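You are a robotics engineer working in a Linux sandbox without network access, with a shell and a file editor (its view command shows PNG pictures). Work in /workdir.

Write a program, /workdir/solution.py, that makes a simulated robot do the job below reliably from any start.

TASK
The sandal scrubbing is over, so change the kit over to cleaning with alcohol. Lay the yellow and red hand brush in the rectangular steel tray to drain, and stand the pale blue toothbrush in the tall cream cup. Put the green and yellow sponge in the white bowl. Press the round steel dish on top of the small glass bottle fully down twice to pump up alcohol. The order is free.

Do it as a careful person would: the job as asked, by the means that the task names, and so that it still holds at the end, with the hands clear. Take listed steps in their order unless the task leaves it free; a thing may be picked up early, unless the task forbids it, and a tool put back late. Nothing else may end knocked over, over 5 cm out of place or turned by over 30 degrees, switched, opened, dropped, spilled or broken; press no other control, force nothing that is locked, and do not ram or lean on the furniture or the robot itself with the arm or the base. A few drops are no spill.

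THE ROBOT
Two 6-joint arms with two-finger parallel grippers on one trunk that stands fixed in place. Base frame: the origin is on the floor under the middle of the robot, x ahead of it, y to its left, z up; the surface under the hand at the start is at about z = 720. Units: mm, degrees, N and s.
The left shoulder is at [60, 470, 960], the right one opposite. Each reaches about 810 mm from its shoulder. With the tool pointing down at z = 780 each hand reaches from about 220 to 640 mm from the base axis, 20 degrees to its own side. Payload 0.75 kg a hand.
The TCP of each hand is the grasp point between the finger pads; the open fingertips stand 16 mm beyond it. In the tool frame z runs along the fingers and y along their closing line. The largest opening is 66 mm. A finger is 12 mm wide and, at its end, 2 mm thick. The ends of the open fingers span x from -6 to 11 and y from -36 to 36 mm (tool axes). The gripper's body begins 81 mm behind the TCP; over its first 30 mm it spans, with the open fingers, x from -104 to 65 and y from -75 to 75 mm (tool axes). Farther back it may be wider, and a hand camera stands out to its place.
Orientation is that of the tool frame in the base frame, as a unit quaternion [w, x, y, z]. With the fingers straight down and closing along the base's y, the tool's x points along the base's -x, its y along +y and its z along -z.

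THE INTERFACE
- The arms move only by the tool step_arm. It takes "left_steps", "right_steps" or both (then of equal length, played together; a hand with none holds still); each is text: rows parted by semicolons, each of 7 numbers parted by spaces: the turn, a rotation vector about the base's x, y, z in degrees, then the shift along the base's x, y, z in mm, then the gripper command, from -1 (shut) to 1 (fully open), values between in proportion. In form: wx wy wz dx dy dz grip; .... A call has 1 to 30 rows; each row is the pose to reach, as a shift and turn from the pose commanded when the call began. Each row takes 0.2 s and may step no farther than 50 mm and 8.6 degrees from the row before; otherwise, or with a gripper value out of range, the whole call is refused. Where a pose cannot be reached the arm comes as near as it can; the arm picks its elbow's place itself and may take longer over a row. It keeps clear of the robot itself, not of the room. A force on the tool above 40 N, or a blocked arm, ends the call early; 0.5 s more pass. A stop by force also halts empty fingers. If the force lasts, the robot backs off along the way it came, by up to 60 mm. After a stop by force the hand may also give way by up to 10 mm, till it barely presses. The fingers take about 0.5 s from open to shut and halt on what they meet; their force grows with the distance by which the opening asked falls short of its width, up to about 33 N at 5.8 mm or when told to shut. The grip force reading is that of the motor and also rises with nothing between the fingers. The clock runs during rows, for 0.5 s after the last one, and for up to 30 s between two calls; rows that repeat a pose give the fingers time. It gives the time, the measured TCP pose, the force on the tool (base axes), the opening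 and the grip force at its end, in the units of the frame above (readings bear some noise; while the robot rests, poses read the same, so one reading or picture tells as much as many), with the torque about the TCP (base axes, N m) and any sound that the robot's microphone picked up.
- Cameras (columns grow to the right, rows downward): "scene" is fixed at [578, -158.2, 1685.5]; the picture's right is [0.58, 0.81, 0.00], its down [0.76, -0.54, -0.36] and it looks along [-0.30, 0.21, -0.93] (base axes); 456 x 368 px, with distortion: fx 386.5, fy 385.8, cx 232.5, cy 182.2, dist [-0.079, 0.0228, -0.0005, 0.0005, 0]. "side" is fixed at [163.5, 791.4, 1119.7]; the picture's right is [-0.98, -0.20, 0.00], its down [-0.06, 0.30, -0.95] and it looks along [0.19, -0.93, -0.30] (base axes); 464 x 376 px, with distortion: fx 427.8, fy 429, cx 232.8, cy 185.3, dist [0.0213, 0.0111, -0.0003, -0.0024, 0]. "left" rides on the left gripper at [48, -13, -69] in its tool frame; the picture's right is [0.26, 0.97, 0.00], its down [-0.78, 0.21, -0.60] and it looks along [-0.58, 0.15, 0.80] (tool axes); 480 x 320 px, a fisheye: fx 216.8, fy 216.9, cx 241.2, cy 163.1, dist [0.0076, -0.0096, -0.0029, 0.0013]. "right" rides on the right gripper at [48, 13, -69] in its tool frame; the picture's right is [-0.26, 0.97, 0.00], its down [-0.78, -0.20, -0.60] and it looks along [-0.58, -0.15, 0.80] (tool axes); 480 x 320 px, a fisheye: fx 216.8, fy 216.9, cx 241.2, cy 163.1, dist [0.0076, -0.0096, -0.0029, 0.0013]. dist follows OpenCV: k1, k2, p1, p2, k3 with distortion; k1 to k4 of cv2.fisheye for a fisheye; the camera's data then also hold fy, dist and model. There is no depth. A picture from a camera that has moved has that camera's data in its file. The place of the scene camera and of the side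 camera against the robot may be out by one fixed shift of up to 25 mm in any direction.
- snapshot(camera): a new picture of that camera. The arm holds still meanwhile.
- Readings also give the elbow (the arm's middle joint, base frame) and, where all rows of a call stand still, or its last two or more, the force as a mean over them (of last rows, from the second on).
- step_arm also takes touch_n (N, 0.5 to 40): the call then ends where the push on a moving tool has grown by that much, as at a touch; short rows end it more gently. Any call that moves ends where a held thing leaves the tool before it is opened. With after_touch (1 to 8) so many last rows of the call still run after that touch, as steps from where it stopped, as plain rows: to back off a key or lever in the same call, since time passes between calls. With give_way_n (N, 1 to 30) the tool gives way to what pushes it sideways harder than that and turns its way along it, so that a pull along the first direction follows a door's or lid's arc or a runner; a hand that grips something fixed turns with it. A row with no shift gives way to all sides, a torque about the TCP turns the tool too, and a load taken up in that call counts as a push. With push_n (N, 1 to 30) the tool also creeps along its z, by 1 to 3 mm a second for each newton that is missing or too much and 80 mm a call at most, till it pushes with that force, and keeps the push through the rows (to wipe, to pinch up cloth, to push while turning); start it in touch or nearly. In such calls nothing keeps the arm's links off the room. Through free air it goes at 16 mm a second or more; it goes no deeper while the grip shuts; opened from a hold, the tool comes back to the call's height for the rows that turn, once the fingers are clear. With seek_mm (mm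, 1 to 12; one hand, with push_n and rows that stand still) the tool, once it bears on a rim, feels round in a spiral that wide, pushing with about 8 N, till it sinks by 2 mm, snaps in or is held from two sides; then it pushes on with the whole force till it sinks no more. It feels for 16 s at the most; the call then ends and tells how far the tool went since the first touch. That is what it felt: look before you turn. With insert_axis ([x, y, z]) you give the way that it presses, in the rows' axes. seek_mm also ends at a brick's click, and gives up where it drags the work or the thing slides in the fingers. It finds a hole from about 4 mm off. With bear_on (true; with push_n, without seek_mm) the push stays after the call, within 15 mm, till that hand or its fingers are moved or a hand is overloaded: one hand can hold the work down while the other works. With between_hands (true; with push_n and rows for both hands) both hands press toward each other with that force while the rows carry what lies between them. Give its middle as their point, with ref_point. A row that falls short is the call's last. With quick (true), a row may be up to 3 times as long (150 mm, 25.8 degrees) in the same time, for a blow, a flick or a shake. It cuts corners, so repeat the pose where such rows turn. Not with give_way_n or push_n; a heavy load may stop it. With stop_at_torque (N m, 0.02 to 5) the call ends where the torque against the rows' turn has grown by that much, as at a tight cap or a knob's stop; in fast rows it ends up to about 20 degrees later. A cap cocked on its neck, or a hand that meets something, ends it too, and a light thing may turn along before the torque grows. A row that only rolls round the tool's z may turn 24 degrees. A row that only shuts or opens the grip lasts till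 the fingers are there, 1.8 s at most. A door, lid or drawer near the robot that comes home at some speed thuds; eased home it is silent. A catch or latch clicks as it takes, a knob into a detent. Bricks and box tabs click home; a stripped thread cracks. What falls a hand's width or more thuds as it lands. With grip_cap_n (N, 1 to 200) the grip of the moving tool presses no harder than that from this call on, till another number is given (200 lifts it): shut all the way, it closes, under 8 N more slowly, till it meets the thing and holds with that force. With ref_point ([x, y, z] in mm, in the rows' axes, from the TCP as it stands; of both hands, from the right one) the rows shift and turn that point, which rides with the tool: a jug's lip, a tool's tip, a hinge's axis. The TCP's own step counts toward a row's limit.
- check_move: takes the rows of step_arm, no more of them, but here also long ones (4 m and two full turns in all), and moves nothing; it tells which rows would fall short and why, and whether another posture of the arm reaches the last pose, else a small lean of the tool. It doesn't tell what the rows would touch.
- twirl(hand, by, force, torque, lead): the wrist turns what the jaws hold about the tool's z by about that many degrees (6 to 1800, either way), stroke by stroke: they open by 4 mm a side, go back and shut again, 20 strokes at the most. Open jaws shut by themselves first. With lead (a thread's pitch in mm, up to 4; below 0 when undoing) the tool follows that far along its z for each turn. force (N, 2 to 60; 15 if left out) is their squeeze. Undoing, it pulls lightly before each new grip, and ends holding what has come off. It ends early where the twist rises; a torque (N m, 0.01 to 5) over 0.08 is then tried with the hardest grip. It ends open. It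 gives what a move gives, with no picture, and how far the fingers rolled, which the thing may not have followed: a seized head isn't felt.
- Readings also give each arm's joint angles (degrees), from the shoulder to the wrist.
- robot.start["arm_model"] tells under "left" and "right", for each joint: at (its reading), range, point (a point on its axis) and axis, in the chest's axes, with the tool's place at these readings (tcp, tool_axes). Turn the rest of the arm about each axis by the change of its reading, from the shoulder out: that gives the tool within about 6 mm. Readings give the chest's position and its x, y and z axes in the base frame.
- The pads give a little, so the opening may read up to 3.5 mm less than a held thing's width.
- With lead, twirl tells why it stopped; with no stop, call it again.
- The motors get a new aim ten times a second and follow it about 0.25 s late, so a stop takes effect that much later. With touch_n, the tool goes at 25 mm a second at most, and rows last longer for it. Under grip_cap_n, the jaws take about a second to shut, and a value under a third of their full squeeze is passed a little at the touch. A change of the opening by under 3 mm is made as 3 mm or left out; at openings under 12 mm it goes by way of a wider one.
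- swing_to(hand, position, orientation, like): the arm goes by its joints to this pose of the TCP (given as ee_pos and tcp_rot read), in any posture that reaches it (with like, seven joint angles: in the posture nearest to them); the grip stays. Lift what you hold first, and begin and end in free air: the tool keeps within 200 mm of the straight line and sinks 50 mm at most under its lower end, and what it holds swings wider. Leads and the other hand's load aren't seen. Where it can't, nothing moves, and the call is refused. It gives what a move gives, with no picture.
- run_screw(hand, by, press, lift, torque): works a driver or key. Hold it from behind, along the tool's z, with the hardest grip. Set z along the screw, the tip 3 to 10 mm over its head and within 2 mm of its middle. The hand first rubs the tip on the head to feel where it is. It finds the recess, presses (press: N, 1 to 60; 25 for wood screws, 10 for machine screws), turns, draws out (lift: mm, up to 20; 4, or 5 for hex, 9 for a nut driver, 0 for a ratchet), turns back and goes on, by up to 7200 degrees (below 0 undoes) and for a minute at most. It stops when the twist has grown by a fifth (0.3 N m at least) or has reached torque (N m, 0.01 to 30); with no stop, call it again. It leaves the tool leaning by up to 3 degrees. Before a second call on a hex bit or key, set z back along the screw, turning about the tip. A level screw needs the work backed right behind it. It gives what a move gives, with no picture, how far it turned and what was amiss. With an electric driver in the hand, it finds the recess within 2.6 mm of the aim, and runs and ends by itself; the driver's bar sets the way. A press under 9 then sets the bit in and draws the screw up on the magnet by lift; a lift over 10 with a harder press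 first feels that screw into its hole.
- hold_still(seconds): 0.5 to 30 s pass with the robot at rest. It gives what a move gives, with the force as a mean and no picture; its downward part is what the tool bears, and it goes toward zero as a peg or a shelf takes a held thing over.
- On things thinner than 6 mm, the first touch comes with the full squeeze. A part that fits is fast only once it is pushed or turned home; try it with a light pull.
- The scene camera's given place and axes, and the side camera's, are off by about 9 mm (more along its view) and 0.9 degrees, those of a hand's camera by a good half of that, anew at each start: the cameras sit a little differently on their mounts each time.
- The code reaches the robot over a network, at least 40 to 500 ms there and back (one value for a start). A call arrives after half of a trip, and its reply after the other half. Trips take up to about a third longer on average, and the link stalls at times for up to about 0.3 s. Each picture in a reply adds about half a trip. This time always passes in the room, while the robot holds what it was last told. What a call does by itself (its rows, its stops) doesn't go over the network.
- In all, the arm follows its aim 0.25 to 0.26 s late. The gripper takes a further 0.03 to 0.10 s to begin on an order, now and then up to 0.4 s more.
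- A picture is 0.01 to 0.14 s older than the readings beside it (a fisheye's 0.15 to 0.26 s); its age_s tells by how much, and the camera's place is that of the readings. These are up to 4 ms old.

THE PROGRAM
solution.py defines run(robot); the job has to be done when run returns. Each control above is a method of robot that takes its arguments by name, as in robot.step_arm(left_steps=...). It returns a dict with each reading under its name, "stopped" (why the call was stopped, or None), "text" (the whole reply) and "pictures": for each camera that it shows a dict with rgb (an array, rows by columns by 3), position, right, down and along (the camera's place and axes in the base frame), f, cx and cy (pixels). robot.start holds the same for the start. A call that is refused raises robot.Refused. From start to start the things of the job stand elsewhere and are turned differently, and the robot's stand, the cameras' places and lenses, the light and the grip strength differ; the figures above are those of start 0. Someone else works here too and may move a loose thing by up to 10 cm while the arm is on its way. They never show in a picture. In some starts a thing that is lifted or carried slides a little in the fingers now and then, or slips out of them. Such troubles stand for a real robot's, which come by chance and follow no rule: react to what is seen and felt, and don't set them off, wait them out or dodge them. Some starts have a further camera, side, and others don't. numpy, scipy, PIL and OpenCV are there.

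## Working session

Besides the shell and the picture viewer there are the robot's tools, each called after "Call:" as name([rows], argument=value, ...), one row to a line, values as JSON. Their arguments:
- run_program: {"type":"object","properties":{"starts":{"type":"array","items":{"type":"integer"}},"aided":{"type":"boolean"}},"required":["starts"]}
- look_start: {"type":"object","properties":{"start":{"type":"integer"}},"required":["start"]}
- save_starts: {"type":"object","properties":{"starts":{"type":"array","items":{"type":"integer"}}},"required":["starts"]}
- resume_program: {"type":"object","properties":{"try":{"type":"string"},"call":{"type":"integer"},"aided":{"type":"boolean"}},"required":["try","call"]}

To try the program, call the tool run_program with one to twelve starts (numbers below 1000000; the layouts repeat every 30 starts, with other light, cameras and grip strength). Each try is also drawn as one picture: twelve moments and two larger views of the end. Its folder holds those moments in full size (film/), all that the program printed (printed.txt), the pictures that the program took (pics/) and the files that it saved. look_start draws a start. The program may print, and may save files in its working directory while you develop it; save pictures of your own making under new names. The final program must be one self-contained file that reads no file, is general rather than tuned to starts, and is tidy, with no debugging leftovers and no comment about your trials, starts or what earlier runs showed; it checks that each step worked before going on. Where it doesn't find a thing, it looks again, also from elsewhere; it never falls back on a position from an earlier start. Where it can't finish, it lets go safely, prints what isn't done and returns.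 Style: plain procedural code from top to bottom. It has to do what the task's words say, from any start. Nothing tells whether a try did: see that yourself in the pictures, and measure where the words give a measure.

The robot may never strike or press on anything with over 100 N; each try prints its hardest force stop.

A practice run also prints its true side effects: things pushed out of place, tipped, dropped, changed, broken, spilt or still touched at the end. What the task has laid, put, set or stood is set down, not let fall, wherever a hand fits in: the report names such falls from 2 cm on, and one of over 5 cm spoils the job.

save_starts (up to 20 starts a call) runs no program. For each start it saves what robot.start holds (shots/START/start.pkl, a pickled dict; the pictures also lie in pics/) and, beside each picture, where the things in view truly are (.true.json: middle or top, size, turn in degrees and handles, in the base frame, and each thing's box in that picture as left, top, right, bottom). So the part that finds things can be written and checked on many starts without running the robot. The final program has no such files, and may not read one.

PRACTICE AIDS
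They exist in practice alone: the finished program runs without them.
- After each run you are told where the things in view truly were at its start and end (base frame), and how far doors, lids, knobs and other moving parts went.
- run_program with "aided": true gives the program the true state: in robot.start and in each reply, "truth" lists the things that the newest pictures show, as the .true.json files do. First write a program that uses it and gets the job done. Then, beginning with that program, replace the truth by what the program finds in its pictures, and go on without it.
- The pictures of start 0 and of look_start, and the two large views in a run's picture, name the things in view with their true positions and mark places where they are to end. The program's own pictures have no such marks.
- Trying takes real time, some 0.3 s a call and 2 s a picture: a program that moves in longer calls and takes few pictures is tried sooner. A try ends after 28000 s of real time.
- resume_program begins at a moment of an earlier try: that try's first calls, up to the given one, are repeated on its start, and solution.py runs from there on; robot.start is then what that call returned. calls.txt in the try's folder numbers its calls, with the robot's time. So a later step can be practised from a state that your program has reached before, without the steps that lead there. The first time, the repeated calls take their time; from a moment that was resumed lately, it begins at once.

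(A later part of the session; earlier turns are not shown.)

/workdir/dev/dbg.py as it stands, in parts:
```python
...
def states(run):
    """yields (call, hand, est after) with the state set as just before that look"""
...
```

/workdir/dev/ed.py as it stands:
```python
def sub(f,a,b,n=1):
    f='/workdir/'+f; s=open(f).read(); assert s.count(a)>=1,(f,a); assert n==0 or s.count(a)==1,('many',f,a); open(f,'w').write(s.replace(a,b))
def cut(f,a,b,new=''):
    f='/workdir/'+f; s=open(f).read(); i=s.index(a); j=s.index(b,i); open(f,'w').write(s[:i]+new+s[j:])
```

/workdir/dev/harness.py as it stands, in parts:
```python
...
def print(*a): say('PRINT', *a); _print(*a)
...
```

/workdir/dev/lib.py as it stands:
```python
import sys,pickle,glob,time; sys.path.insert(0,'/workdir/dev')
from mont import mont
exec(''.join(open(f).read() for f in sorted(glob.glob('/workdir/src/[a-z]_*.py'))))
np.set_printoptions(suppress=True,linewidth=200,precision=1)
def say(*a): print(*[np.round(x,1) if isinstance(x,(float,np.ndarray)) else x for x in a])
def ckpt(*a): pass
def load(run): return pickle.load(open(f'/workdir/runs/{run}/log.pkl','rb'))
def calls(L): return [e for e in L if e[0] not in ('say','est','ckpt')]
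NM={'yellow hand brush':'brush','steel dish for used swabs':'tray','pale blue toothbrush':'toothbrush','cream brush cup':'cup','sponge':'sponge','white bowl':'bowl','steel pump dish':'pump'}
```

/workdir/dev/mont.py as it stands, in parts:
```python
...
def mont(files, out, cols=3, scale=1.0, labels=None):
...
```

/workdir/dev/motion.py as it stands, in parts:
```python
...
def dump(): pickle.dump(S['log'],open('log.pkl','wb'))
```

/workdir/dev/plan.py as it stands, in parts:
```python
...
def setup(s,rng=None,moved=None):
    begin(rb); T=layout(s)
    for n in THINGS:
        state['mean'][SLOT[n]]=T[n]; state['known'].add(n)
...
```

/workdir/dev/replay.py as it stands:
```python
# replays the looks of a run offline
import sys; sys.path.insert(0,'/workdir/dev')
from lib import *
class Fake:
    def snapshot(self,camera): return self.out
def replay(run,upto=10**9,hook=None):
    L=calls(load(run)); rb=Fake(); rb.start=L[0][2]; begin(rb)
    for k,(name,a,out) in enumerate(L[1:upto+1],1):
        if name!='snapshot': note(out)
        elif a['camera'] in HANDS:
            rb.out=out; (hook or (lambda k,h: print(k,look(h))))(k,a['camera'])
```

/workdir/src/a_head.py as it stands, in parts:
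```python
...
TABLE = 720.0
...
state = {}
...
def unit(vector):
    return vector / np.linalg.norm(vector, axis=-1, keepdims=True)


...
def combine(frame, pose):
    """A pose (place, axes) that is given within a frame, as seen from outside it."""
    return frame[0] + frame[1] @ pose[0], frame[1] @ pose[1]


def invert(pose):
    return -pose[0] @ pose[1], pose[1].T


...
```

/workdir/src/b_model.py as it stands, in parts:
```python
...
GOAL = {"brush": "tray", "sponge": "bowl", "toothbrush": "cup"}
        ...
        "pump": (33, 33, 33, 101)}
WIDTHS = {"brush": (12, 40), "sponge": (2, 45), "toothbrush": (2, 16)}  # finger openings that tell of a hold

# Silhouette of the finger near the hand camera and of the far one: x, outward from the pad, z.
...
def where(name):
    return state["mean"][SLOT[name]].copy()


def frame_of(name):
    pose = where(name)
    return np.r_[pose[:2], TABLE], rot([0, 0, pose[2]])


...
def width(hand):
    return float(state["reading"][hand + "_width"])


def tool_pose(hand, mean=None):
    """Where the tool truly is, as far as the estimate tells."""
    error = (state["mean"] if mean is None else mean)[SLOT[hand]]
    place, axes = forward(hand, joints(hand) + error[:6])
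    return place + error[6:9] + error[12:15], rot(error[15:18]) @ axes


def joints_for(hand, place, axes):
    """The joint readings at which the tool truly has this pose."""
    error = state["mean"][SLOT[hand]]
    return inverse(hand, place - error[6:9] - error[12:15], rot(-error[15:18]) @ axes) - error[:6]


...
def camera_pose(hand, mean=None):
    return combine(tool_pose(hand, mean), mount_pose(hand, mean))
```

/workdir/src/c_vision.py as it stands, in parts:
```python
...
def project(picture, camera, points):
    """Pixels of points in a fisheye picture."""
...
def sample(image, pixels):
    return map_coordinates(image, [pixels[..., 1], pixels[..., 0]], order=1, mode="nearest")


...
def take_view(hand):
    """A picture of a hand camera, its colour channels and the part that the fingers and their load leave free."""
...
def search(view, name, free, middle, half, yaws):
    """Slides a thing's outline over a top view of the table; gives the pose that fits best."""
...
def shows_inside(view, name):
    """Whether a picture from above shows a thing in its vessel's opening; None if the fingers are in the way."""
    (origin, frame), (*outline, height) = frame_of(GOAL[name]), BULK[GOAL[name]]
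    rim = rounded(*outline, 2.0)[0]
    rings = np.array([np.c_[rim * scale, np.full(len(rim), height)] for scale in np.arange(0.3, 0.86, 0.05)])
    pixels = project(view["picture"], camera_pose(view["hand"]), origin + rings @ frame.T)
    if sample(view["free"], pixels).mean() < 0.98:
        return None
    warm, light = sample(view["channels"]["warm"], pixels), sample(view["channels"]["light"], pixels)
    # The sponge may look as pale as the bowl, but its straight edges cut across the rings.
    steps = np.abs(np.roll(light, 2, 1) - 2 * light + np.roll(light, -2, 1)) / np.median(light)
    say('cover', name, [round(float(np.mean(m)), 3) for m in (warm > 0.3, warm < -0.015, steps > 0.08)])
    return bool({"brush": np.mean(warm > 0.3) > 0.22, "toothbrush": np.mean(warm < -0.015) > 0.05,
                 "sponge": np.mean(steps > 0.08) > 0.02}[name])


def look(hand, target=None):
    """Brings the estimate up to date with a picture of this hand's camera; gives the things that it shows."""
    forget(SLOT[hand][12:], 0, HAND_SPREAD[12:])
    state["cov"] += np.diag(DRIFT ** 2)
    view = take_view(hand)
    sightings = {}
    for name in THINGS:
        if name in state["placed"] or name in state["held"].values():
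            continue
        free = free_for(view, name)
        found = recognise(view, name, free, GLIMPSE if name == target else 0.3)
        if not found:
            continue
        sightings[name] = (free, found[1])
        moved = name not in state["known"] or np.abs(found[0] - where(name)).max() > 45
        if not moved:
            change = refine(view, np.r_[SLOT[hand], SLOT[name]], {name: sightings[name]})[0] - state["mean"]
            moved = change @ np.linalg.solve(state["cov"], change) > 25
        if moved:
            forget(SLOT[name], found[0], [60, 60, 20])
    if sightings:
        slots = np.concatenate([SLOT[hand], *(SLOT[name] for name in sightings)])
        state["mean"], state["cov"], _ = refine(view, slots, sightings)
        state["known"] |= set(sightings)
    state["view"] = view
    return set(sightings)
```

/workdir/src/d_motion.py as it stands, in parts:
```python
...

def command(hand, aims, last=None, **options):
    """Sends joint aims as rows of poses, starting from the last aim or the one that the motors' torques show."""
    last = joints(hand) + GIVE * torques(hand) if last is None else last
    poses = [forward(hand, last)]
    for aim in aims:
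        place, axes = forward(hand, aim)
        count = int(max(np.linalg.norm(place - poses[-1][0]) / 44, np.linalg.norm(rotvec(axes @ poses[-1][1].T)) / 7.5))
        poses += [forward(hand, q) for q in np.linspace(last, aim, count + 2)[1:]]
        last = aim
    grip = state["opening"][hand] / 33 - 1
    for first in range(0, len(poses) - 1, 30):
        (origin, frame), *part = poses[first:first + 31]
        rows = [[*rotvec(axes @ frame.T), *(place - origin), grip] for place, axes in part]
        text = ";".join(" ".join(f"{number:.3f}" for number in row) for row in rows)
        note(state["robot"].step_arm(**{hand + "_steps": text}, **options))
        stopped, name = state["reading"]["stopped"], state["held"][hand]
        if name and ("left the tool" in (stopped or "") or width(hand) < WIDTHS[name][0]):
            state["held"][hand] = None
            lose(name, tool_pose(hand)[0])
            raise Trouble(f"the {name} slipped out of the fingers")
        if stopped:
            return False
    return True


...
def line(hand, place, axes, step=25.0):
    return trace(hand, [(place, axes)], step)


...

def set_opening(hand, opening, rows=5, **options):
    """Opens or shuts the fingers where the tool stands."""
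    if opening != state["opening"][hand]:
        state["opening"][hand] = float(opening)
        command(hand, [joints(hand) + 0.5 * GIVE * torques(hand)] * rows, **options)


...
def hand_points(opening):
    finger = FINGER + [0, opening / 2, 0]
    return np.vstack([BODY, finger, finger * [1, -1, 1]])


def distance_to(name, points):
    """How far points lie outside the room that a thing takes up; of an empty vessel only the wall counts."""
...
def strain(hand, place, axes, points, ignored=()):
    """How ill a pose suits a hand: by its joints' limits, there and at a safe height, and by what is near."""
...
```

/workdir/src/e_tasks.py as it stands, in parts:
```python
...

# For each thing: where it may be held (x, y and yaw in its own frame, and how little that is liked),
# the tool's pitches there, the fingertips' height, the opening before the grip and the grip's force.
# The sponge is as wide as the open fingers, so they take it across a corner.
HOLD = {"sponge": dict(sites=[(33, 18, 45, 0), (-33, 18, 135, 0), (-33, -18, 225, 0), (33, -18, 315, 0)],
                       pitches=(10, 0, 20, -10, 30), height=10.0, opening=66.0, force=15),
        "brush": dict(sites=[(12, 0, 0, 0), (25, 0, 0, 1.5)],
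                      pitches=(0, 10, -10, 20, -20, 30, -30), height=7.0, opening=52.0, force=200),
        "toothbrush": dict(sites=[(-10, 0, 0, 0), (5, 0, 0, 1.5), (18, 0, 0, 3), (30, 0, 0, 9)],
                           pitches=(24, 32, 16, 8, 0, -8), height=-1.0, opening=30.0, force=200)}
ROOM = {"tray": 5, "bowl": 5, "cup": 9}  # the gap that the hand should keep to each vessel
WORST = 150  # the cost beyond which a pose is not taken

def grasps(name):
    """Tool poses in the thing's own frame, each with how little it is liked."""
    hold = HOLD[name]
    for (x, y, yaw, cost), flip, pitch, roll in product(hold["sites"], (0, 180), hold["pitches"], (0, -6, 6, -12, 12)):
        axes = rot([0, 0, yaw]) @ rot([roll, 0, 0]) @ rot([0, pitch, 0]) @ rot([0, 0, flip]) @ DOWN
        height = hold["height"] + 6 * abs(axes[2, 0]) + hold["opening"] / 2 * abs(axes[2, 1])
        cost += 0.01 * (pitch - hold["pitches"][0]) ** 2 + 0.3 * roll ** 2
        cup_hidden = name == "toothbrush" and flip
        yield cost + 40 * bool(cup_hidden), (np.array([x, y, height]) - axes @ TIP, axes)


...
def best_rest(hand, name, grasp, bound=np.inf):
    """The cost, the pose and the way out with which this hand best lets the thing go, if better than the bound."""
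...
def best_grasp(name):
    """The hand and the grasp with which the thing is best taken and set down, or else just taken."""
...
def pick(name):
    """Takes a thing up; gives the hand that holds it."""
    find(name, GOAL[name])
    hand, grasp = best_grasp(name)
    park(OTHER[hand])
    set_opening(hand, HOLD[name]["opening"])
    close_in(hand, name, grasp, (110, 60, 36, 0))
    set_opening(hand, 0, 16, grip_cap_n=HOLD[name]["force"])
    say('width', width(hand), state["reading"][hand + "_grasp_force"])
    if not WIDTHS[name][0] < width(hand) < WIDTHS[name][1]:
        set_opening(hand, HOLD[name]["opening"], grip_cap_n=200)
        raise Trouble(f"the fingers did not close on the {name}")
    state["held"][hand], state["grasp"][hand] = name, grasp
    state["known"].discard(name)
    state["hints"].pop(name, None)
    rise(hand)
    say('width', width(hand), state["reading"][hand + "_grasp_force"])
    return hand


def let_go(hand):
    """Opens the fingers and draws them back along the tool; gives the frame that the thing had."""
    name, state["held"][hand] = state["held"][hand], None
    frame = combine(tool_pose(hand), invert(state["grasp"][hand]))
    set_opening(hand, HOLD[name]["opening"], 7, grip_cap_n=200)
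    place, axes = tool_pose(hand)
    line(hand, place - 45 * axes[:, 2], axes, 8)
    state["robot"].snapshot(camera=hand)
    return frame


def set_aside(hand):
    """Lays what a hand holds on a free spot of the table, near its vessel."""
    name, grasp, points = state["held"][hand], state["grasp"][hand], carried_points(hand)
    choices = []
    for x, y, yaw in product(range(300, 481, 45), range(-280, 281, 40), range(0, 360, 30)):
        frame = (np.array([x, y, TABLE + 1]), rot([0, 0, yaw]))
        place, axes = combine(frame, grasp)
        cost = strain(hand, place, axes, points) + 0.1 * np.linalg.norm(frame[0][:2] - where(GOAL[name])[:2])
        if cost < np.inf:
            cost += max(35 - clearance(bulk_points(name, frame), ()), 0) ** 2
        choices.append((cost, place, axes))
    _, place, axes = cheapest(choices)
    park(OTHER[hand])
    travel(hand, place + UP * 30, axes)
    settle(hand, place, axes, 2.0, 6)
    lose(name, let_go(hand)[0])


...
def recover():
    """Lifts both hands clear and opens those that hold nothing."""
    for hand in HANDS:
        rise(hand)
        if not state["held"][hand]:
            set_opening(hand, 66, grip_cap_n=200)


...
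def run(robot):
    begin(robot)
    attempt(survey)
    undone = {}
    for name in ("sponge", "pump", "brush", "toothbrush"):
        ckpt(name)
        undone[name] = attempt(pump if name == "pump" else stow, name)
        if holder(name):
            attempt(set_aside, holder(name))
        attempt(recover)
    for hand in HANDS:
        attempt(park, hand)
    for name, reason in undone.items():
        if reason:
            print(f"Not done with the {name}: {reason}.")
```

```bash
cd /workdir && python3 - <<'EOF'
import sys; sys.path.insert(0,'dev')
from ed import *
sub('src/b_model.py','''WIDTHS = {"brush": (12, 40), "sponge": (2, 45), "toothbrush": (2, 16)}  # finger openings that tell of a hold
''','''WIDTHS = {"brush": (12, 40), "sponge": (20, 36), "toothbrush": (2, 16)}  # finger openings that tell of a hold
''')
sub('src/d_motion.py','''def command(hand, aims, last=None, **options):''','''def grips(hand, name):
    """Whether the fingers' opening and force tell that they hold this thing."""
    return WIDTHS[name][0] < width(hand) < WIDTHS[name][1] and state["reading"][hand + "_grasp_force"] > 1.5


def command(hand, aims, last=None):''')
sub('src/d_motion.py','''step_arm(**{hand + "_steps": text}, **options))''','''step_arm(**{hand + "_steps": text}))''')
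sub('src/d_motion.py','''or width(hand) < WIDTHS[name][0]):''','''or not grips(hand, name)):''')
sub('src/d_motion.py','''def set_opening(hand, opening, rows=5, **options):''','''def set_opening(hand, opening, rows=6):''')
sub('src/d_motion.py',''' * rows, **options)''',''' * rows)''')
cut('src/e_tasks.py','# For each thing: where it may be held','ROOM = ','''# For each thing: where it may be held (x, y and yaw in its own frame, and how little that is liked),
# the tool's pitches there, how little the two ways round are liked (a load that hides its vessel is not),
# the fingertips' height, and the opening before and in the grip. The sponge is as wide as the open fingers,
# so they take it across a corner; they squeeze it only a little, or it would spring away when let go.
HOLD = {"sponge": dict(sites=[(33, 18, 45, 0), (-33, 18, 135, 0), (-33, -18, 225, 0), (33, -18, 315, 0)],
                       pitches=(10, 0, 20, -10, 30), flips={0: 60, 180: 0}, height=10.0, opening=66.0, shut=28.0),
        "brush": dict(sites=[(12, 0, 0, 0), (25, 0, 0, 1.5)], pitches=(0, 10, -10, 20, -20, 30, -30),
                      flips={0: 0, 180: 0}, height=7.0, opening=52.0, shut=0.0),
        "toothbrush": dict(sites=[(-10, 0, 0, 0), (5, 0, 0, 1.5), (18, 0, 0, 3), (30, 0, 0, 9)],
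                           pitches=(24, 32, 16, 8, 0, -8), flips={0: 0, 180: 40}, height=-1.0, opening=30.0, shut=0.0)}
''')
sub('src/e_tasks.py','''product(hold["sites"], (0, 180), hold["pitches"], (0, -6, 6, -12, 12)):''','''product(hold["sites"], hold["flips"], hold["pitches"], range(-12, 13, 6)):''')
sub('src/e_tasks.py','''        cost += 0.01 * (pitch - hold["pitches"][0]) ** 2 + 0.3 * roll ** 2
        cup_hidden = name == "toothbrush" and flip
        yield cost + 40 * bool(cup_hidden), (np''','''        cost += hold["flips"][flip] + 0.01 * (pitch - hold["pitches"][0]) ** 2 + 0.3 * roll ** 2
        yield cost, (np''')
sub('src/e_tasks.py','''    set_opening(hand, 0, 16, grip_cap_n=HOLD[name]["force"])''','''    set_opening(hand, HOLD[name]["shut"], 9)''')
sub('src/e_tasks.py','''    if not WIDTHS[name][0] < width(hand) < WIDTHS[name][1]:
        set_opening(hand, HOLD[name]["opening"], grip_cap_n=200)''','''    if not grips(hand, name):
        set_opening(hand, HOLD[name]["opening"])''')
cut('src/e_tasks.py','def let_go(hand):','def set_aside','''def let_go(hand):
    """Opens the fingers and draws them back, and off the sponge's corner; gives the frame that the thing had."""
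    name, state["held"][hand] = state["held"][hand], None
    frame = combine(tool_pose(hand), invert(state["grasp"][hand]))
    set_opening(hand, HOLD[name]["opening"])
    place, axes = tool_pose(hand)
    aside = 25 * frame[1] @ unit(state["grasp"][hand][0] * [1, 1, 0]) if name == "sponge" else 0
    line(hand, place - 45 * axes[:, 2] + aside, axes, 8)
    state["robot"].snapshot(camera=hand)
    return frame


''')
sub('src/e_tasks.py','set_opening(hand, 66, grip_cap_n=200)','set_opening(hand, 66)')
EOF
grep -n "grip_cap\|options" src/*.py; cat > /tmp/pl.py <<'EOF'
import sys; sys.path.insert(0,'/workdir/dev')
from plan import *
import lib; lib.say=lambda *a:None
for s in range(20):
    setup(s); n='sponge'
    h,g=best_grasp(n); c,r,w=best_rest(h,n,g); F=combine(frame_of('bowl'),r); p,A=combine(F,g)
    c0=strain(h,*combine(frame_of(n),g),hand_points(66),(n,))
    aside=25*F[1]@unit(g[0]*[1,1,0])
    gaps=[distance_to('bowl',p+t*(aside-45*A[:,2])+hand_points(66)@A.T).min() for t in np.arange(0,1.01,.1)]
    print(s,h,round(c0),round(c),'x',invert(g)[0][0].round(),np.round(gaps[:7],1), joints_for(h,p,A).round())
EOF
python3 /tmp/pl.py
```

```text
0 right 0 2 x -29.0 [ 4.2  8.7 13.7 18.4 23.3 28.1 33.1] [  38.   42.   80.   -2.   35. -124.]
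1 right 0 3 x -34.0 [ 5.9 10.4 14.1 18.2 22.1 26.1 30.4] [ 24.  39.  93.  58.  35. 114.]
2 right 0 2 x -29.0 [ 4.2  8.7 13.7 18.4 23.3 28.1 33.1] [ 46.  48.  68. -24.  72. -15.]
3 right 0 6 x -34.0 [ 5.9 10.4 14.1 18.2 22.1 26.1 30.4] [ 48.  57.  55.  -6.  28. 158.]
4 right 0 2 x -29.0 [ 4.2  8.7 13.7 18.4 23.3 28.1 33.1] [  36.   50.   62.  -11.   45. -101.]
5 right 0 2 x -29.0 [ 4.2  8.7 13.7 18.4 23.3 28.1 33.1] [  46.   48.   68.  -27.   59. -148.]
6 right 38 3 x -34.0 [ 5.9 10.4 14.1 18.2 22.1 26.1 30.4] [ 49.  46.  79. -50.  48. -54.]
7 right 0 2 x -29.0 [ 4.2  8.7 13.7 18.4 23.3 28.1 33.1] [ 50.  47.  69. -27.  64. -33.]
8 right 0 2 x -29.0 [ 4.2  8.7 13.7 18.4 23.3 28.1 33.1] [  34.   40.   82.    0.   34. -129.]
9 right 16 3 x -34.0 [ 5.9 10.4 14.1 18.2 22.1 26.1 30.4] [ 53.  49.  73. -48.  45. -62.]
10 right 2 2 x -32.0 [ 4.3  8.7 13.1 17.5 21.9 26.3 30.9] [ 37.  48.  70.  36.  56. 129.]
11 right 0 2 x -29.0 [ 4.2  8.7 13.7 18.4 23.3 28.1 33.1] [ 35.  47.  68. -15.  83.  16.]
12 right 0 3 x -29.0 [ 4.2  8.7 13.7 18.4 23.3 28.1 33.1] [  34.   52.   59.  -12.   47. -101.]
13 right 0 2 x -29.0 [ 4.2  8.7 13.7 18.4 23.3 28.1 33.1] [  34.   41.   82.    4.   34. -136.]
14 right 0 2 x -32.0 [ 4.3  8.7 13.1 17.5 21.9 26.3 30.9] [  44.   50.   66.   -9.   34. -127.]
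15 right 0 2 x -29.0 [ 4.2  8.7 13.7 18.4 23.3 28.1 33.1] [  30.   36.   91.    7.   29. -142.]
16 right 0 2 x -32.0 [ 4.3  8.7 13.1 17.5 21.9 26.3 30.9] [ 34.  49.  68.  34.  49. 145.]
17 right 0 2 x -29.0 [ 4.2  8.7 13.7 18.4 23.3 28.1 33.1] [ 43.  37.  88. -26.  39. -68.]
18 right 0 2 x -29.0 [ 4.2  8.7 13.7 18.4 23.3 28.1 33.1] [38. 41. 81. 27. 61. 23.]
19 right 0 4 x -32.0 [ 4.3  8.7 13.1 17.5 21.9 26.3 30.9] [  45.   54.   58.    0.   37. -142.]
```

```bash
cd /workdir && sed -i 's/flips={0: 60, 180: 0}/flips={0: 20, 180: 0}/' src/e_tasks.py && python3 /tmp/pl.py | awk '$3>0 || $6>0' | cut -c1-120; cat dev/dbg.py; cat > /tmp/cv.py <<'EOF'
import sys,glob; sys.path.insert(0,'/workdir/dev')
from dbg import *
out=[]
for run in sys.argv[1:]:
    for k,h,e,o in states(run):
        keep={q:state[q] for q in('mean','cov','known')}
        state.update({q:copy.deepcopy(v) for q,v in e.items() if q in('mean','cov','known')})
        lens=camera_pose(h)[0]; g='bowl'
        if g in e['known'] and np.linalg.norm(lens[:2]-where(g)[:2])<0.5*(lens[2]-TABLE) and 200<lens[2]-TABLE<420:
            v=take_view(h); origin,frame=frame_of(g)
            X=np.stack(np.meshgrid(np.arange(-70,71.),np.arange(-70,71.)),-1); P=origin+np.concatenate([X,np.full(X.shape[:2]+(1,),59)],-1)
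            px=project(v['picture'],camera_pose(h),P)
            if sample(v['free'],px)[np.linalg.norm(X,axis=-1)<47].mean()>.98:
                tr=[t for t in o['truth'] if t['name']=='sponge']
                full=bool(tr) and np.linalg.norm(np.array(tr[0]['centre'])-np.r_[origin[:2],768])<35
                rgb=np.stack([sample(v['picture']['rgb'][...,c].astype(float),px) for c in range(3)],-1)
                out.append((run,k,full,rgb,{c:sample(im,px) for c,im in v['channels'].items()}))
        state.update(keep)
pickle.dump(out,open('/tmp/bowls.pkl','wb'))
out.sort(key=lambda o:o[2]); print(len(out),sum(o[2] for o in out))
mont([(255*(o[3][...,::-1]/255)**.7).astype(np.uint8) for o in out],'/workdir/view/a.png',14,0.95,[f'{o[0][9:]}/{o[1]}' for o in out])
EOF
python3 /tmp/cv.py $(cd runs; ls -d 01[456]*)
```

```text
6 right 2 2 x 40.0 [ 4.3  8.6 12.9 17.2 21.5 25.8 30.4] [ 34.  47.  71.  34.  47. -34.]
9 right 16 3 x -34.0 [ 5.9 10.4 14.1 18.2 22.1 26.1 30.4] [ 53.  49.  73. -48.  45. -62.]
10 right 2 2 x -32.0 [ 4.3  8.7 13.1 17.5 21.9 26.3 30.9] [ 37.  48.  70.  36.  56. 129.]
import sys; sys.path.insert(0,'/workdir/dev')
from replay import *
import copy
def states(run):
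    """yields (call, hand, est after) with the state set as just before that look"""
    LL=load(run); rb=Fake(); rb.start=LL[0][2]; begin(rb); k=0
    for i,e in enumerate(LL):
        if e[0] in('start','say','ckpt'): continue
        if e[0]=='est':
            if e[1] in HANDS:
                for q in ('held','grasp','placed'):
                    if q in e[2]: state[q]=copy.deepcopy(e[2][q])
                yield k,e[1],e[2],rb.out
                state.update({q:copy.deepcopy(v) for q,v in e[2].items() if q in('mean','cov','known')})
            continue
        k+=1
        if e[0]=='snapshot':
            rb.out=e[2]
            h=e[1]['camera']
            if h in HANDS and len(state['outlines'][h])<4 and width(h)>64: calibrate_mount(h,e[2]['pictures'][h])
        else: note(e[2])
def draw(view,name,free,found):
    im=(255*(view['picture']['rgb'][...,::-1]/255.)**.7).astype(np.uint8); im[free==0]//=2
    im=cv2.resize(im,None,fx=3,fy=3,interpolation=cv2.INTER_CUBIC)
    if found:
        px,nm,shown,seen,fits=found[1]
        for p,a,b,c in zip(px,shown,seen,fits):
            if b: cv2.circle(im,tuple((p*3+1).astype(int).tolist()),2,(0,255,0) if c else (0,0,255),-1)
    return im
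26 19
```

View /workdir/view/a.png

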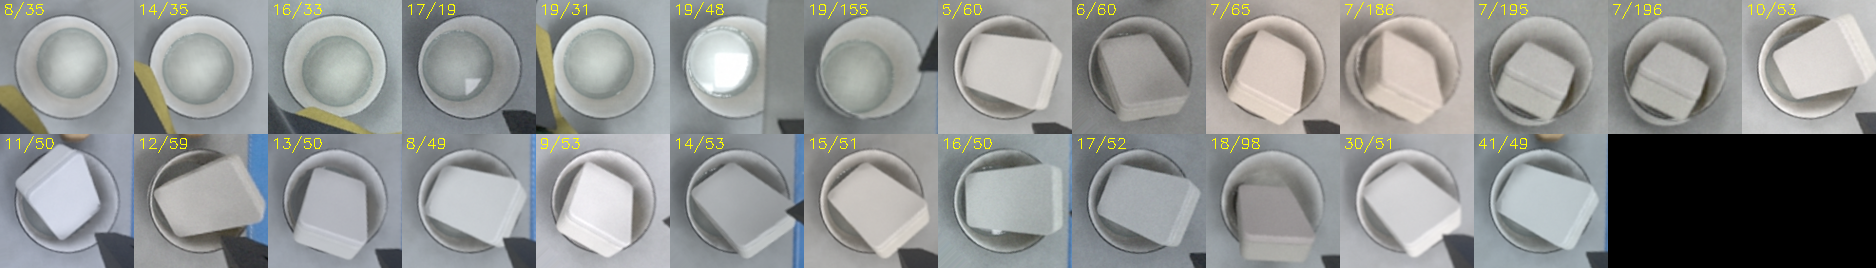

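```bash
cd /workdir && cat > /tmp/cv2_.py <<'EOF'
import pickle,numpy as np,cv2
from scipy.ndimage import map_coordinates
out=pickle.load(open('/tmp/bowls.pkl','rb')); out.sort(key=lambda o:o[2])
a=np.radians(np.arange(0,360,360/173)); R=np.arange(0.3,0.86,0.05)*55
for run,k,full,rgb,c in out:
    S=lambda im:map_coordinates(im,[70+R[:,None]*np.sin(a),70+R[:,None]*np.cos(a)],order=1)
    l=S(c['light']); m=np.median(l); st=np.abs(np.roll(l,2,1)-2*l+np.roll(l,-2,1))/m
    outer=l[-4:]; inner=l[:2]
    # longest straight edges
    L=cv2.GaussianBlur(c['light']/m,(0,0),1); gy,gx=np.gradient(L); X,Y=np.meshgrid(np.arange(-70,71.),np.arange(-70,71.)); ins=np.hypot(X,Y)<47
    best=[]
    for t in np.radians(np.arange(0,360,4)):
        g=gx*np.cos(t)+gy*np.sin(t); e=ins&(g>0.015)&(g>0.96*np.hypot(gx,gy)); rho=np.round(X*np.cos(t)+Y*np.sin(t)).astype(int)+50
        best.append(np.bincount(rho[e],minlength=100).max())
    best=np.array(best); i=best.argmax(); far=np.abs((np.arange(90)-i+45)%90-45)>12
    print(run,k,full,'steps %.3f'%np.mean(st>.08),'ring-steps %.2f'%np.mean((st>.06).any(1)),'teal %.3f'%(np.percentile(S(c['teal'])[:7],70)-np.percentile(S(c['teal'])[-2:],30)),'shade %.2f'%(np.percentile(outer,15)/np.median(inner)),'abs %.2f %.2f'%(np.percentile(outer,15),np.median(inner)),'lines',best.max(),best[far].max())
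EOF
python3 /tmp/cv2_.py
```

```text
015_start8 35 False steps 0.000 ring-steps 0.25 teal 0.047 shade 0.82 abs 1.05 1.28 lines 44 40
016_start14 35 False steps 0.005 ring-steps 0.25 teal 0.040 shade 0.80 abs 0.96 1.20 lines 36 35
016_start16 33 False steps 0.007 ring-steps 0.67 teal 0.043 shade 0.84 abs 0.95 1.13 lines 40 33
016_start17 19 False steps 0.037 ring-steps 1.00 teal 0.036 shade 0.75 abs 1.00 1.32 lines 31 31
016_start19 31 False steps 0.007 ring-steps 0.58 teal 0.048 shade 0.79 abs 0.91 1.15 lines 41 39
016_start19 48 False steps 0.066 ring-steps 0.92 teal 0.027 shade 0.44 abs 0.74 1.70 lines 73 33
016_start19 155 False steps 0.003 ring-steps 0.58 teal 0.037 shade 0.91 abs 1.03 1.13 lines 33 31
014_start5 60 True steps 0.058 ring-steps 0.50 teal 0.001 shade 0.42 abs 0.54 1.29 lines 69 66
014_start6 60 True steps 0.066 ring-steps 0.58 teal -0.003 shade 0.43 abs 0.56 1.30 lines 66 63
014_start7 65 True steps 0.047 ring-steps 0.58 teal -0.004 shade 0.38 abs 0.49 1.28 lines 65 59
014_start7 186 True steps 0.024 ring-steps 0.50 teal -0.006 shade 0.54 abs 0.67 1.25 lines 57 53
014_start7 195 True steps 0.041 ring-steps 0.75 teal -0.004 shade 0.45 abs 0.55 1.23 lines 57 53
014_start7 196 True steps 0.045 ring-steps 0.75 teal -0.001 shade 0.45 abs 0.56 1.23 lines 54 54
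015_start10 53 True steps 0.058 ring-steps 0.58 teal 0.001 shade 0.40 abs 0.46 1.15 lines 64 60
015_start11 50 True steps 0.062 ring-steps 0.58 teal -0.008 shade 0.41 abs 0.62 1.53 lines 62 60
015_start12 59 True steps 0.070 ring-steps 0.50 teal 0.002 shade 0.33 abs 0.41 1.26 lines 74 69
015_start13 50 True steps 0.052 ring-steps 0.58 teal -0.003 shade 0.41 abs 0.51 1.23 lines 64 62
015_start8 49 True steps 0.055 ring-steps 0.50 teal 0.002 shade 0.40 abs 0.54 1.37 lines 71 67
015_start9 53 True steps 0.051 ring-steps 0.58 teal 0.004 shade 0.35 abs 0.49 1.40 lines 61 57
016_start14 53 True steps 0.066 ring-steps 0.50 teal 0.001 shade 0.45 abs 0.61 1.35 lines 69 60
016_start15 51 True steps 0.055 ring-steps 0.50 teal 0.003 shade 0.43 abs 0.56 1.32 lines 71 61
016_start16 50 True steps 0.086 ring-steps 0.58 teal -0.002 shade 0.38 abs 0.49 1.30 lines 70 55
016_start17 52 True steps 0.065 ring-steps 0.50 teal 0.003 shade 0.40 abs 0.54 1.35 lines 69 68
016_start18 98 True steps 0.047 ring-steps 0.75 teal 0.003 shade 0.64 abs 0.61 0.96 lines 58 58
016_start30 51 True steps 0.039 ring-steps 0.50 teal 0.012 shade 0.45 abs 0.60 1.32 lines 68 61
016_start41 49 True steps 0.057 ring-steps 0.50 teal 0.002 shade 0.42 abs 0.59 1.41 lines 68 66
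```

```bash
cd /workdir && python3 - <<'EOF'
import sys; sys.path.insert(0,'dev')
from ed import *
cut('src/c_vision.py','''    warm, light = sample(view["channels"]["warm"]''','def look(','''    warm, light, teal = (sample(view["channels"][channel], pixels) for channel in ("warm", "light", "teal"))
    # The wet sponge is as pale as the bowl, but it hides the greenish water and its edges cut across the rings.
    water = np.percentile(teal[:7], 70) - np.percentile(teal[-2:], 30)
    steps = np.abs(np.roll(light, 2, 1) - 2 * light + np.roll(light, -2, 1)) / np.median(light)
    say('cover', name, [round(float(np.mean(m)), 3) for m in (warm > 0.3, warm < -0.015, steps > 0.08, water)])
    return bool({"brush": np.mean(warm > 0.3) > 0.22, "toothbrush": np.mean(warm < -0.015) > 0.05,
                 "sponge": np.mean(teal > 0.11) > 0.3 or (water < 0.02 and np.mean(steps > 0.08) > 0.015)}[name])


''')
sub('src/e_tasks.py','''    for name in ("sponge", "pump", "brush", "toothbrush"):
''','''    # The second round checks that everything still holds, and makes up for what does not.
    for name in ("sponge", "pump", "brush", "toothbrush") * 2:
''')
EOF
dev/build.sh; cat > dev/sum.py <<'EOF'
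# sum.py runs...: one-screen summary
import sys,pickle,re; sys.path.insert(0,'/workdir/dev')
from lib import *
for run in sys.argv[1:]:
    L=pickle.load(open(run+'/log.pkl','rb')); S=[e[1] for e in L if e[0]=='say']
    T={}
    for e in calls(L):
        for t in e[2].get('truth',[]):
            if t['name'] in NM: T[NM[t['name']]]=t
    o=[]
    for n,g in GOAL.items():
        if n in T and g in T: o.append('%s %d/%d'%(n[:3],np.linalg.norm(np.array(T[n]['centre'][:2])-T[g]['centre'][:2]),T[n]['centre'][2]))
    print('==',run[5:],' '.join(o),[s.split()[-1] for s in S if 'sunk' in s],S[-1])
    for s in S:
        if re.search('PRINT|STOPPED|SOUND|NOT THERE|LOST|Traceback',s): print('   ',s[:150] if 'STOPPED' not in s else s[:95])
EOF
```

```text
(no output)
```

Call:
run_program(starts=[19,18,31,32,33,34,35,36,37,40], aided=true)

```text
start 19: the program ran to its end; ended at 300 s after 169 calls; force stops 2, the hardest at 40 N; side effects: none; picture: runs/020_start19/film.png
truly, at the start (base frame, mm): yellow hand brush middle [291.0, 271.0, 732.0], turned 80.0 degrees; steel dish for used swabs middle [451.0, 328.0, 729.0], turned 177.0 degrees; pale blue toothbrush middle [321.0, 122.0, 727.0], turned -10.0 degrees; cream brush cup middle [490.0, 120.0, 768.0], turned -88.0 degrees; sponge middle [320.0, -14.0, 736.0]; white bowl middle [495.0, -14.0, 750.0], turned 69.0 degrees; steel pump dish middle [380.0, -240.0, 815.0], slid to -0.0 (shut 0.0, open 6.0); steel pump collar middle [380.0, -240.0, 768.0], turned -90.0 degrees; glass pump bottle middle [380.0, -240.0, 760.0], turned -90.0 degrees
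truly, at the end (base frame, mm): yellow hand brush middle [428.0, 329.0, 738.0], turned -1.0 degrees; steel dish for used swabs middle [451.0, 328.0, 729.0], turned 177.0 degrees; pale blue toothbrush middle [508.0, 120.0, 802.0], turned -4.0 degrees; cream brush cup middle [490.0, 120.0, 768.0], turned -88.0 degrees; sponge middle [500.0, -8.0, 768.0]; white bowl middle [495.0, -14.0, 750.0], turned 69.0 degrees; steel pump dish middle [381.0, -240.0, 815.0], slid to -0.0 (shut 0.0, open 6.0); steel pump collar middle [381.0, -240.0, 768.0], turned -90.0 degrees; glass pump bottle middle [381.0, -240.0, 760.0], turned -90.0 degrees; nail brush middle [520.0, -250.0, 737.0], turned -90.0 degrees
truly, parts that move: steel pump dish slides from 0 (shut) to 6 (open) mm: -0 at the start, -0 to 6 on the way, -0 at the end; right box flap turns from -25 (shut) to 165 (open) degrees: -0.3 at the start, -0.3 to -0.3 on the way, -0.3 at the end

start 18: the program ran to its end; ended at 545 s after 318 calls; force stops 0; side effects: none; picture: runs/020_start18/film.png
truly, at the start (base frame, mm): yellow hand brush middle [405.0, 224.0, 732.0], turned -91.0 degrees; steel dish for used swabs middle [298.0, 316.0, 729.0], turned 55.0 degrees; pale blue toothbrush middle [265.0, 75.0, 727.0], turned 106.0 degrees; cream brush cup middle [437.0, 39.0, 768.0], turned -93.0 degrees; sponge middle [284.0, -93.0, 736.0]; white bowl middle [432.0, -112.0, 750.0], turned -164.0 degrees; steel pump dish middle [380.0, -290.0, 815.0], slid to -0.0 (shut 0.0, open 6.0); steel pump collar middle [380.0, -290.0, 768.0], turned -90.0 degrees; glass pump bottle middle [380.0, -290.0, 760.0], turned -90.0 degrees; nail brush middle [520.0, -300.0, 737.0], turned -90.0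 degrees
truly, at the end (base frame, mm): yellow hand brush middle [328.0, 327.0, 738.0], turned -129.0 degrees; steel dish for used swabs middle [298.0, 315.0, 729.0], turned 55.0 degrees; pale blue toothbrush middle [455.0, 34.0, 802.0], turned -15.0 degrees; cream brush cup middle [437.0, 39.0, 768.0], turned -93.0 degrees; sponge middle [425.0, -106.0, 769.0]; white bowl middle [432.0, -112.0, 750.0], turned -164.0 degrees; steel pump dish middle [380.0, -290.0, 815.0], slid to -0.0 (shut 0.0, open 6.0); steel pump collar middle [380.0, -290.0, 768.0], turned -90.0 degrees; glass pump bottle middle [380.0, -290.0, 760.0], turned -90.0 degrees; nail brush middle [520.0, -300.0, 737.0], turned -90.0 degrees
truly, parts that move: steel pump dish slides from 0 (shut) to 6 (open) mm: -0 at the start, -0 to 6 on the way, -0 at the end; right box flap turns from -25 (shut) to 165 (open) degrees: -0.3 at the start, -0.3 to -0.3 on the way, -0.3 at the end
the brush slipped out of the fingers
the brush is not where it was
the tray is not where it was
the brush is not seen in the tray
the brush is not where it was
the brush is not seen in the tray
the brush is not where it was
the brush slipped out of the fingers

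start 31: the program ran to its end; ended at 288 s after 176 calls; force stops 2, the hardest at 40 N; side effects: sponge was let fall 3 cm into its place; picture: runs/020_start31/film.png
truly, at the start (base frame, mm): yellow hand brush middle [331.0, 124.0, 732.0], turned -32.0 degrees; steel dish for used swabs middle [410.0, 310.0, 729.0], turned -144.0 degrees; pale blue toothbrush middle [323.0, -26.0, 727.0], turned -27.0 degrees; cream brush cup middle [505.0, 16.0, 768.0], turned 51.0 degrees; sponge middle [302.0, -220.0, 736.0]; white bowl middle [498.0, -184.0, 750.0], turned 93.0 degrees; steel pump dish middle [380.0, -340.0, 815.0], slid to -0.0 (shut 0.0, open 6.0); steel pump collar middle [380.0, -340.0, 768.0], turned -90.0 degrees; glass pump bottle middle [380.0, -340.0, 760.0], turned -90.0 degrees; nail brush middle [520.0, -350.0, 737.0], turned -90.0 degrees
truly, at the end (base frame, mm): yellow hand brush middle [390.0, 295.0, 738.0], turned 36.0 degrees; steel dish for used swabs middle [410.0, 310.0, 729.0], turned -144.0 degrees; pale blue toothbrush middle [508.0, 35.0, 802.0], turned 79.0 degrees; cream brush cup middle [505.0, 16.0, 768.0], turned 51.0 degrees; sponge middle [499.0, -187.0, 771.0]; white bowl middle [498.0, -184.0, 750.0], turned 93.0 degrees; steel pump dish middle [380.0, -340.0, 815.0], slid to -0.0 (shut 0.0, open 6.0); steel pump collar middle [380.0, -340.0, 768.0], turned -91.0 degrees; glass pump bottle middle [380.0, -340.0, 760.0], turned -91.0 degrees; nail brush middle [520.0, -350.0, 737.0], turned -90.0 degrees
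truly, parts that move: steel pump dish slides from 0 (shut) to 6 (open) mm: -0 at the start, -0 to 6 on the way, -0 at the end; right box flap turns from -25 (shut) to 165 (open) degrees: -0.3 at the start, -0.3 to -0.3 on the way, -0.3 at the end

start 32: the program ran to its end; ended at 320 s after 186 calls; force stops 0; side effects: none; picture: runs/020_start32/film.png
truly, at the start (base frame, mm): yellow hand brush middle [340.0, 130.0, 732.0], turned 0.0 degrees; steel dish for used swabs middle [310.0, 242.0, 729.0], turned 71.0 degrees; pale blue toothbrush middle [339.0, 26.0, 727.0], turned -126.0 degrees; cream brush cup middle [506.0, 192.0, 768.0], turned 55.0 degrees; sponge middle [351.0, -170.0, 736.0]; white bowl middle [478.0, -127.0, 750.0], turned 84.0 degrees; steel pump dish middle [380.0, -290.0, 815.0], slid to -0.0 (shut 0.0, open 6.0); steel pump collar middle [380.0, -290.0, 768.0], turned -90.0 degrees; glass pump bottle middle [380.0, -290.0, 760.0], turned -90.0 degrees; black right sandal middle [716.0, 60.0, 760.0], turned 136.0 degrees
truly, at the end (base frame, mm): yellow hand brush middle [318.0, 263.0, 738.0], turned -109.0 degrees; steel dish for used swabs middle [310.0, 242.0, 729.0], turned 71.0 degrees; pale blue toothbrush middle [525.0, 193.0, 802.0], turned -2.0 degrees; cream brush cup middle [507.0, 192.0, 768.0], turned 55.0 degrees; sponge middle [483.0, -123.0, 768.0]; white bowl middle [478.0, -127.0, 750.0], turned 84.0 degrees; steel pump dish middle [380.0, -290.0, 815.0], slid to -0.0 (shut 0.0, open 6.0); steel pump collar middle [380.0, -290.0, 768.0], turned -90.0 degrees; glass pump bottle middle [380.0, -290.0, 760.0], turned -90.0 degrees; nail brush middle [520.0, -300.0, 737.0], turned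 -90.0 degrees
truly, parts that move: steel pump dish slides from 0 (shut) to 6 (open) mm: -0 at the start, -0 to 6 on the way, -0 at the end
the toothbrush is not where it was

start 33: the program ran to its end; ended at 339 s after 198 calls; force stops 0; side effects: none; picture: runs/020_start33/film.png
truly, at the start (base frame, mm): yellow hand brush middle [455.0, 229.0, 732.0], turned 93.0 degrees; steel dish for used swabs middle [376.0, 393.0, 729.0], turned 86.0 degrees; pale blue toothbrush middle [376.0, 157.0, 727.0], turned 66.0 degrees; cream brush cup middle [540.0, 217.0, 768.0], turned 95.0 degrees; sponge middle [373.0, -144.0, 736.0]; white bowl middle [508.0, 16.0, 750.0], turned -34.0 degrees; steel pump dish middle [430.0, -240.0, 815.0], slid to -0.0 (shut 0.0, open 6.0); steel pump collar middle [430.0, -240.0, 768.0], turned -90.0 degrees; glass pump bottle middle [430.0, -240.0, 760.0], turned -90.0 degrees; nail brush middle [570.0, -250.0, 737.0], turned -90.0 degrees
truly, at the end (base frame, mm): yellow hand brush middle [373.0, 370.0, 738.0], turned 86.0 degrees; steel dish for used swabs middle [376.0, 393.0, 729.0], turned 86.0 degrees; pale blue toothbrush middle [558.0, 218.0, 802.0], turned 2.0 degrees; cream brush cup middle [540.0, 217.0, 768.0], turned 95.0 degrees; sponge middle [513.0, 21.0, 768.0]; white bowl middle [508.0, 16.0, 750.0], turned -34.0 degrees; steel pump dish middle [430.0, -240.0, 815.0], slid to -0.0 (shut 0.0, open 6.0); steel pump collar middle [430.0, -240.0, 768.0], turned -91.0 degrees; glass pump bottle middle [430.0, -240.0, 760.0], turned -91.0 degrees; nail brush middle [570.0, -250.0, 737.0], turned -90.0 degrees
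truly, parts that move: steel pump dish slides from 0 (shut) to 6 (open) mm: -0 at the start, -0 to 6 on the way, -0 at the end; right box flap turns from -25 (shut) to 165 (open) degrees: -0.3 at the start, -0.3 to -0.3 on the way, -0.3 at the end
the toothbrush is not where it was

start 34: the program ran to its end; ended at 300 s after 179 calls; force stops 1, the hardest at 40 N; side effects: none; picture: runs/020_start34/film.png
truly, at the start (base frame, mm): yellow hand brush middle [305.0, 235.0, 732.0], turned 86.0 degrees; steel dish for used swabs middle [494.0, 341.0, 729.0], turned -3.0 degrees; pale blue toothbrush middle [424.0, 40.0, 727.0], turned -86.0 degrees; cream brush cup middle [502.0, 115.0, 768.0], turned 59.0 degrees; sponge middle [361.0, -107.0, 736.0]; white bowl middle [548.0, -112.0, 750.0], turned -171.0 degrees; steel pump dish middle [430.0, -240.0, 815.0], slid to -0.0 (shut 0.0, open 6.0); steel pump collar middle [430.0, -240.0, 768.0], turned -90.0 degrees; glass pump bottle middle [430.0, -240.0, 760.0], turned -90.0 degrees; nail brush middle [570.0, -250.0, 737.0], turned -90.0 degrees
truly, at the end (base frame, mm): yellow hand brush middle [470.0, 342.0, 738.0], turned -4.0 degrees; steel dish for used swabs middle [494.0, 341.0, 729.0], turned -4.0 degrees; pale blue toothbrush middle [521.0, 118.0, 802.0], turned 10.0 degrees; cream brush cup middle [502.0, 115.0, 768.0], turned 59.0 degrees; sponge middle [556.0, -108.0, 769.0]; white bowl middle [548.0, -112.0, 750.0], turned -171.0 degrees; steel pump dish middle [431.0, -239.0, 815.0], slid to -0.0 (shut 0.0, open 6.0); steel pump collar middle [431.0, -239.0, 768.0], turned -90.0 degrees; glass pump bottle middle [431.0, -239.0, 760.0], turned -90.0 degrees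; nail brush middle [570.0, -250.0, 737.0], turned -90.0 degrees
truly, parts that move: steel pump dish slides from 0 (shut) to 6 (open) mm: -0 at the start, -0 to 6 on the way, -0 at the end; right box flap turns from -25 (shut) to 165 (open) degrees: -0.3 at the start, -0.3 to -0.3 on the way, -0.3 at the end
the brush is not where it was

start 35: the program ran to its end; ended at 277 s after 172 calls; force stops 1, the hardest at 40 N; side effects: none; picture: runs/020_start35/film.png
truly, at the start (base frame, mm): yellow hand brush middle [340.0, 130.0, 732.0], turned 0.0 degrees; steel dish for used swabs middle [355.0, 234.0, 729.0], turned -11.0 degrees; pale blue toothbrush middle [389.0, 34.0, 727.0], turned 2.0 degrees; cream brush cup middle [497.0, 226.0, 768.0], turned -170.0 degrees; sponge middle [319.0, -106.0, 736.0]; white bowl middle [470.0, -126.0, 750.0], turned -108.0 degrees; steel pump dish middle [380.0, -290.0, 815.0], slid to -0.0 (shut 0.0, open 6.0); steel pump collar middle [380.0, -290.0, 768.0], turned -90.0 degrees; glass pump bottle middle [380.0, -290.0, 760.0], turned -90.0 degrees; nail brush middle [520.0, -300.0, 737.0], turned -90.0 degrees; black right sandal middle [716.0, 59.0, 760.0], turned 136.0 degrees
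truly, at the end (base frame, mm): yellow hand brush middle [331.0, 239.0, 738.0], turned -10.0 degrees; steel dish for used swabs middle [355.0, 234.0, 729.0], turned -11.0 degrees; pale blue toothbrush middle [512.0, 237.0, 802.0], turned 41.0 degrees; cream brush cup middle [497.0, 226.0, 768.0], turned -170.0 degrees; sponge middle [466.0, -119.0, 769.0]; white bowl middle [470.0, -126.0, 750.0], turned -108.0 degrees; steel pump dish middle [380.0, -290.0, 815.0], slid to -0.0 (shut 0.0, open 6.0); steel pump collar middle [380.0, -290.0, 768.0], turned -91.0 degrees; glass pump bottle middle [380.0, -290.0, 760.0], turned -91.0 degrees; nail brush middle [520.0, -300.0, 737.0], turned -90.0 degrees
truly, parts that move: steel pump dish slides from 0 (shut) to 6 (open) mm: -0 at the start, -0 to 6 on the way, -0 at the end

start 36: the program ran to its end; ended at 286 s after 157 calls; force stops 0; side effects: none; picture: runs/020_start36/film.png
truly, at the start (base frame, mm): yellow hand brush middle [332.0, 44.0, 732.0], turned 165.0 degrees; steel dish for used swabs middle [366.0, 394.0, 729.0], turned -40.0 degrees; pale blue toothbrush middle [376.0, 234.0, 727.0], turned 21.0 degrees; cream brush cup middle [494.0, 85.0, 768.0], turned -93.0 degrees; sponge middle [292.0, -172.0, 736.0]; white bowl middle [487.0, -108.0, 750.0], turned 4.0 degrees; steel pump dish middle [380.0, -240.0, 815.0], slid to -0.0 (shut 0.0, open 6.0); steel pump collar middle [380.0, -240.0, 768.0], turned -90.0 degrees; glass pump bottle middle [380.0, -240.0, 760.0], turned -90.0 degrees; nail brush middle [520.0, -250.0, 737.0], turned -90.0 degrees
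truly, at the end (base frame, mm): yellow hand brush middle [348.0, 410.0, 738.0], turned -40.0 degrees; steel dish for used swabs middle [366.0, 394.0, 729.0], turned -40.0 degrees; pale blue toothbrush middle [512.0, 88.0, 802.0], turned 6.0 degrees; cream brush cup middle [494.0, 85.0, 768.0], turned -93.0 degrees; sponge middle [493.0, -110.0, 768.0]; white bowl middle [487.0, -108.0, 750.0], turned 4.0 degrees; steel pump dish middle [380.0, -240.0, 815.0], slid to -0.0 (shut 0.0, open 6.0); steel pump collar middle [380.0, -240.0, 768.0], turned -90.0 degrees; glass pump bottle middle [380.0, -240.0, 760.0], turned -90.0 degrees; nail brush middle [520.0, -250.0, 737.0], turned -90.0 degrees
truly, parts that move: steel pump dish slides from 0 (shut) to 6 (open) mm: -0 at the start, -0 to 6 on the way, -0 at the end; right box flap turns from -25 (shut) to 165 (open) degrees: -0.3 at the start, -0.3 to -0.3 on the way, -0.3 at the end

start 37: the program ran to its end; ended at 283 s after 165 calls; force stops 0; side effects: none; picture: runs/020_start37/film.png
truly, at the start (base frame, mm): yellow hand brush middle [314.0, 162.0, 732.0], turned -144.0 degrees; steel dish for used swabs middle [295.0, 334.0, 729.0], turned -2.0 degrees; pale blue toothbrush middle [373.0, 72.0, 727.0], turned 7.0 degrees; cream brush cup middle [504.0, 201.0, 768.0], turned -122.0 degrees; sponge middle [323.0, -130.0, 736.0]; white bowl middle [461.0, -82.0, 750.0], turned 94.0 degrees; steel pump dish middle [380.0, -290.0, 815.0], slid to -0.0 (shut 0.0, open 6.0); steel pump collar middle [380.0, -290.0, 768.0], turned -90.0 degrees; glass pump bottle middle [380.0, -290.0, 760.0], turned -90.0 degrees; nail brush middle [520.0, -300.0, 737.0], turned -90.0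 degrees; black right sandal middle [716.0, 59.0, 760.0], turned 136.0 degrees
truly, at the end (base frame, mm): yellow hand brush middle [320.0, 333.0, 738.0], turned 178.0 degrees; steel dish for used swabs middle [295.0, 334.0, 729.0], turned -2.0 degrees; pale blue toothbrush middle [523.0, 203.0, 802.0], turned 0.0 degrees; cream brush cup middle [504.0, 201.0, 768.0], turned -123.0 degrees; sponge middle [464.0, -78.0, 767.0]; white bowl middle [461.0, -82.0, 750.0], turned 94.0 degrees; steel pump dish middle [379.0, -290.0, 815.0], slid to -0.0 (shut 0.0, open 6.0); steel pump collar middle [379.0, -290.0, 768.0], turned -90.0 degrees; glass pump bottle middle [379.0, -290.0, 760.0], turned -90.0 degrees; nail brush middle [520.0, -300.0, 737.0], turned -90.0 degrees
truly, parts that move: steel pump dish slides from 0 (shut) to 6 (open) mm: -0 at the start, -0 to 6 on the way, -0 at the end; right box flap turns from -25 (shut) to 165 (open) degrees: -0.3 at the start, -0.3 to -0.3 on the way, -0.3 at the end
the brush has moved

start 40: the program ran to its end; ended at 262 s after 159 calls; force stops 0; side effects: none; picture: runs/020_start40/film.png
truly, at the start (base frame, mm): yellow hand brush middle [261.0, 106.0, 732.0], turned 86.0 degrees; steel dish for used swabs middle [316.0, 250.0, 729.0], turned -179.0 degrees; pale blue toothbrush middle [326.0, 5.0, 727.0], turned -94.0 degrees; cream brush cup middle [463.0, 174.0, 768.0], turned -136.0 degrees; sponge middle [283.0, -219.0, 736.0]; white bowl middle [452.0, -87.0, 750.0], turned -95.0 degrees; steel pump dish middle [380.0, -340.0, 815.0], slid to -0.0 (shut 0.0, open 6.0); steel pump collar middle [380.0, -340.0, 768.0], turned -90.0 degrees; glass pump bottle middle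 [380.0, -340.0, 760.0], turned -90.0 degrees; nail brush middle [520.0, -350.0, 737.0], turned -90.0 degrees
truly, at the end (base frame, mm): yellow hand brush middle [293.0, 242.0, 738.0], turned 19.0 degrees; steel dish for used swabs middle [316.0, 250.0, 729.0], turned -179.0 degrees; pale blue toothbrush middle [481.0, 173.0, 802.0], turned -4.0 degrees; cream brush cup middle [463.0, 174.0, 768.0], turned -136.0 degrees; sponge middle [460.0, -85.0, 769.0]; white bowl middle [452.0, -87.0, 750.0], turned -95.0 degrees; steel pump dish middle [380.0, -340.0, 815.0], slid to -0.0 (shut 0.0, open 6.0); steel pump collar middle [380.0, -340.0, 768.0], turned -90.0 degrees; glass pump bottle middle [380.0, -340.0, 760.0], turned -90.0 degrees; nail brush middle [520.0, -350.0, 737.0], turned -90.0 degrees
truly, parts that move: steel pump dish slides from 0 (shut) to 6 (open) mm: -0 at the start, -0 to 6 on the way, -0 at the end
```

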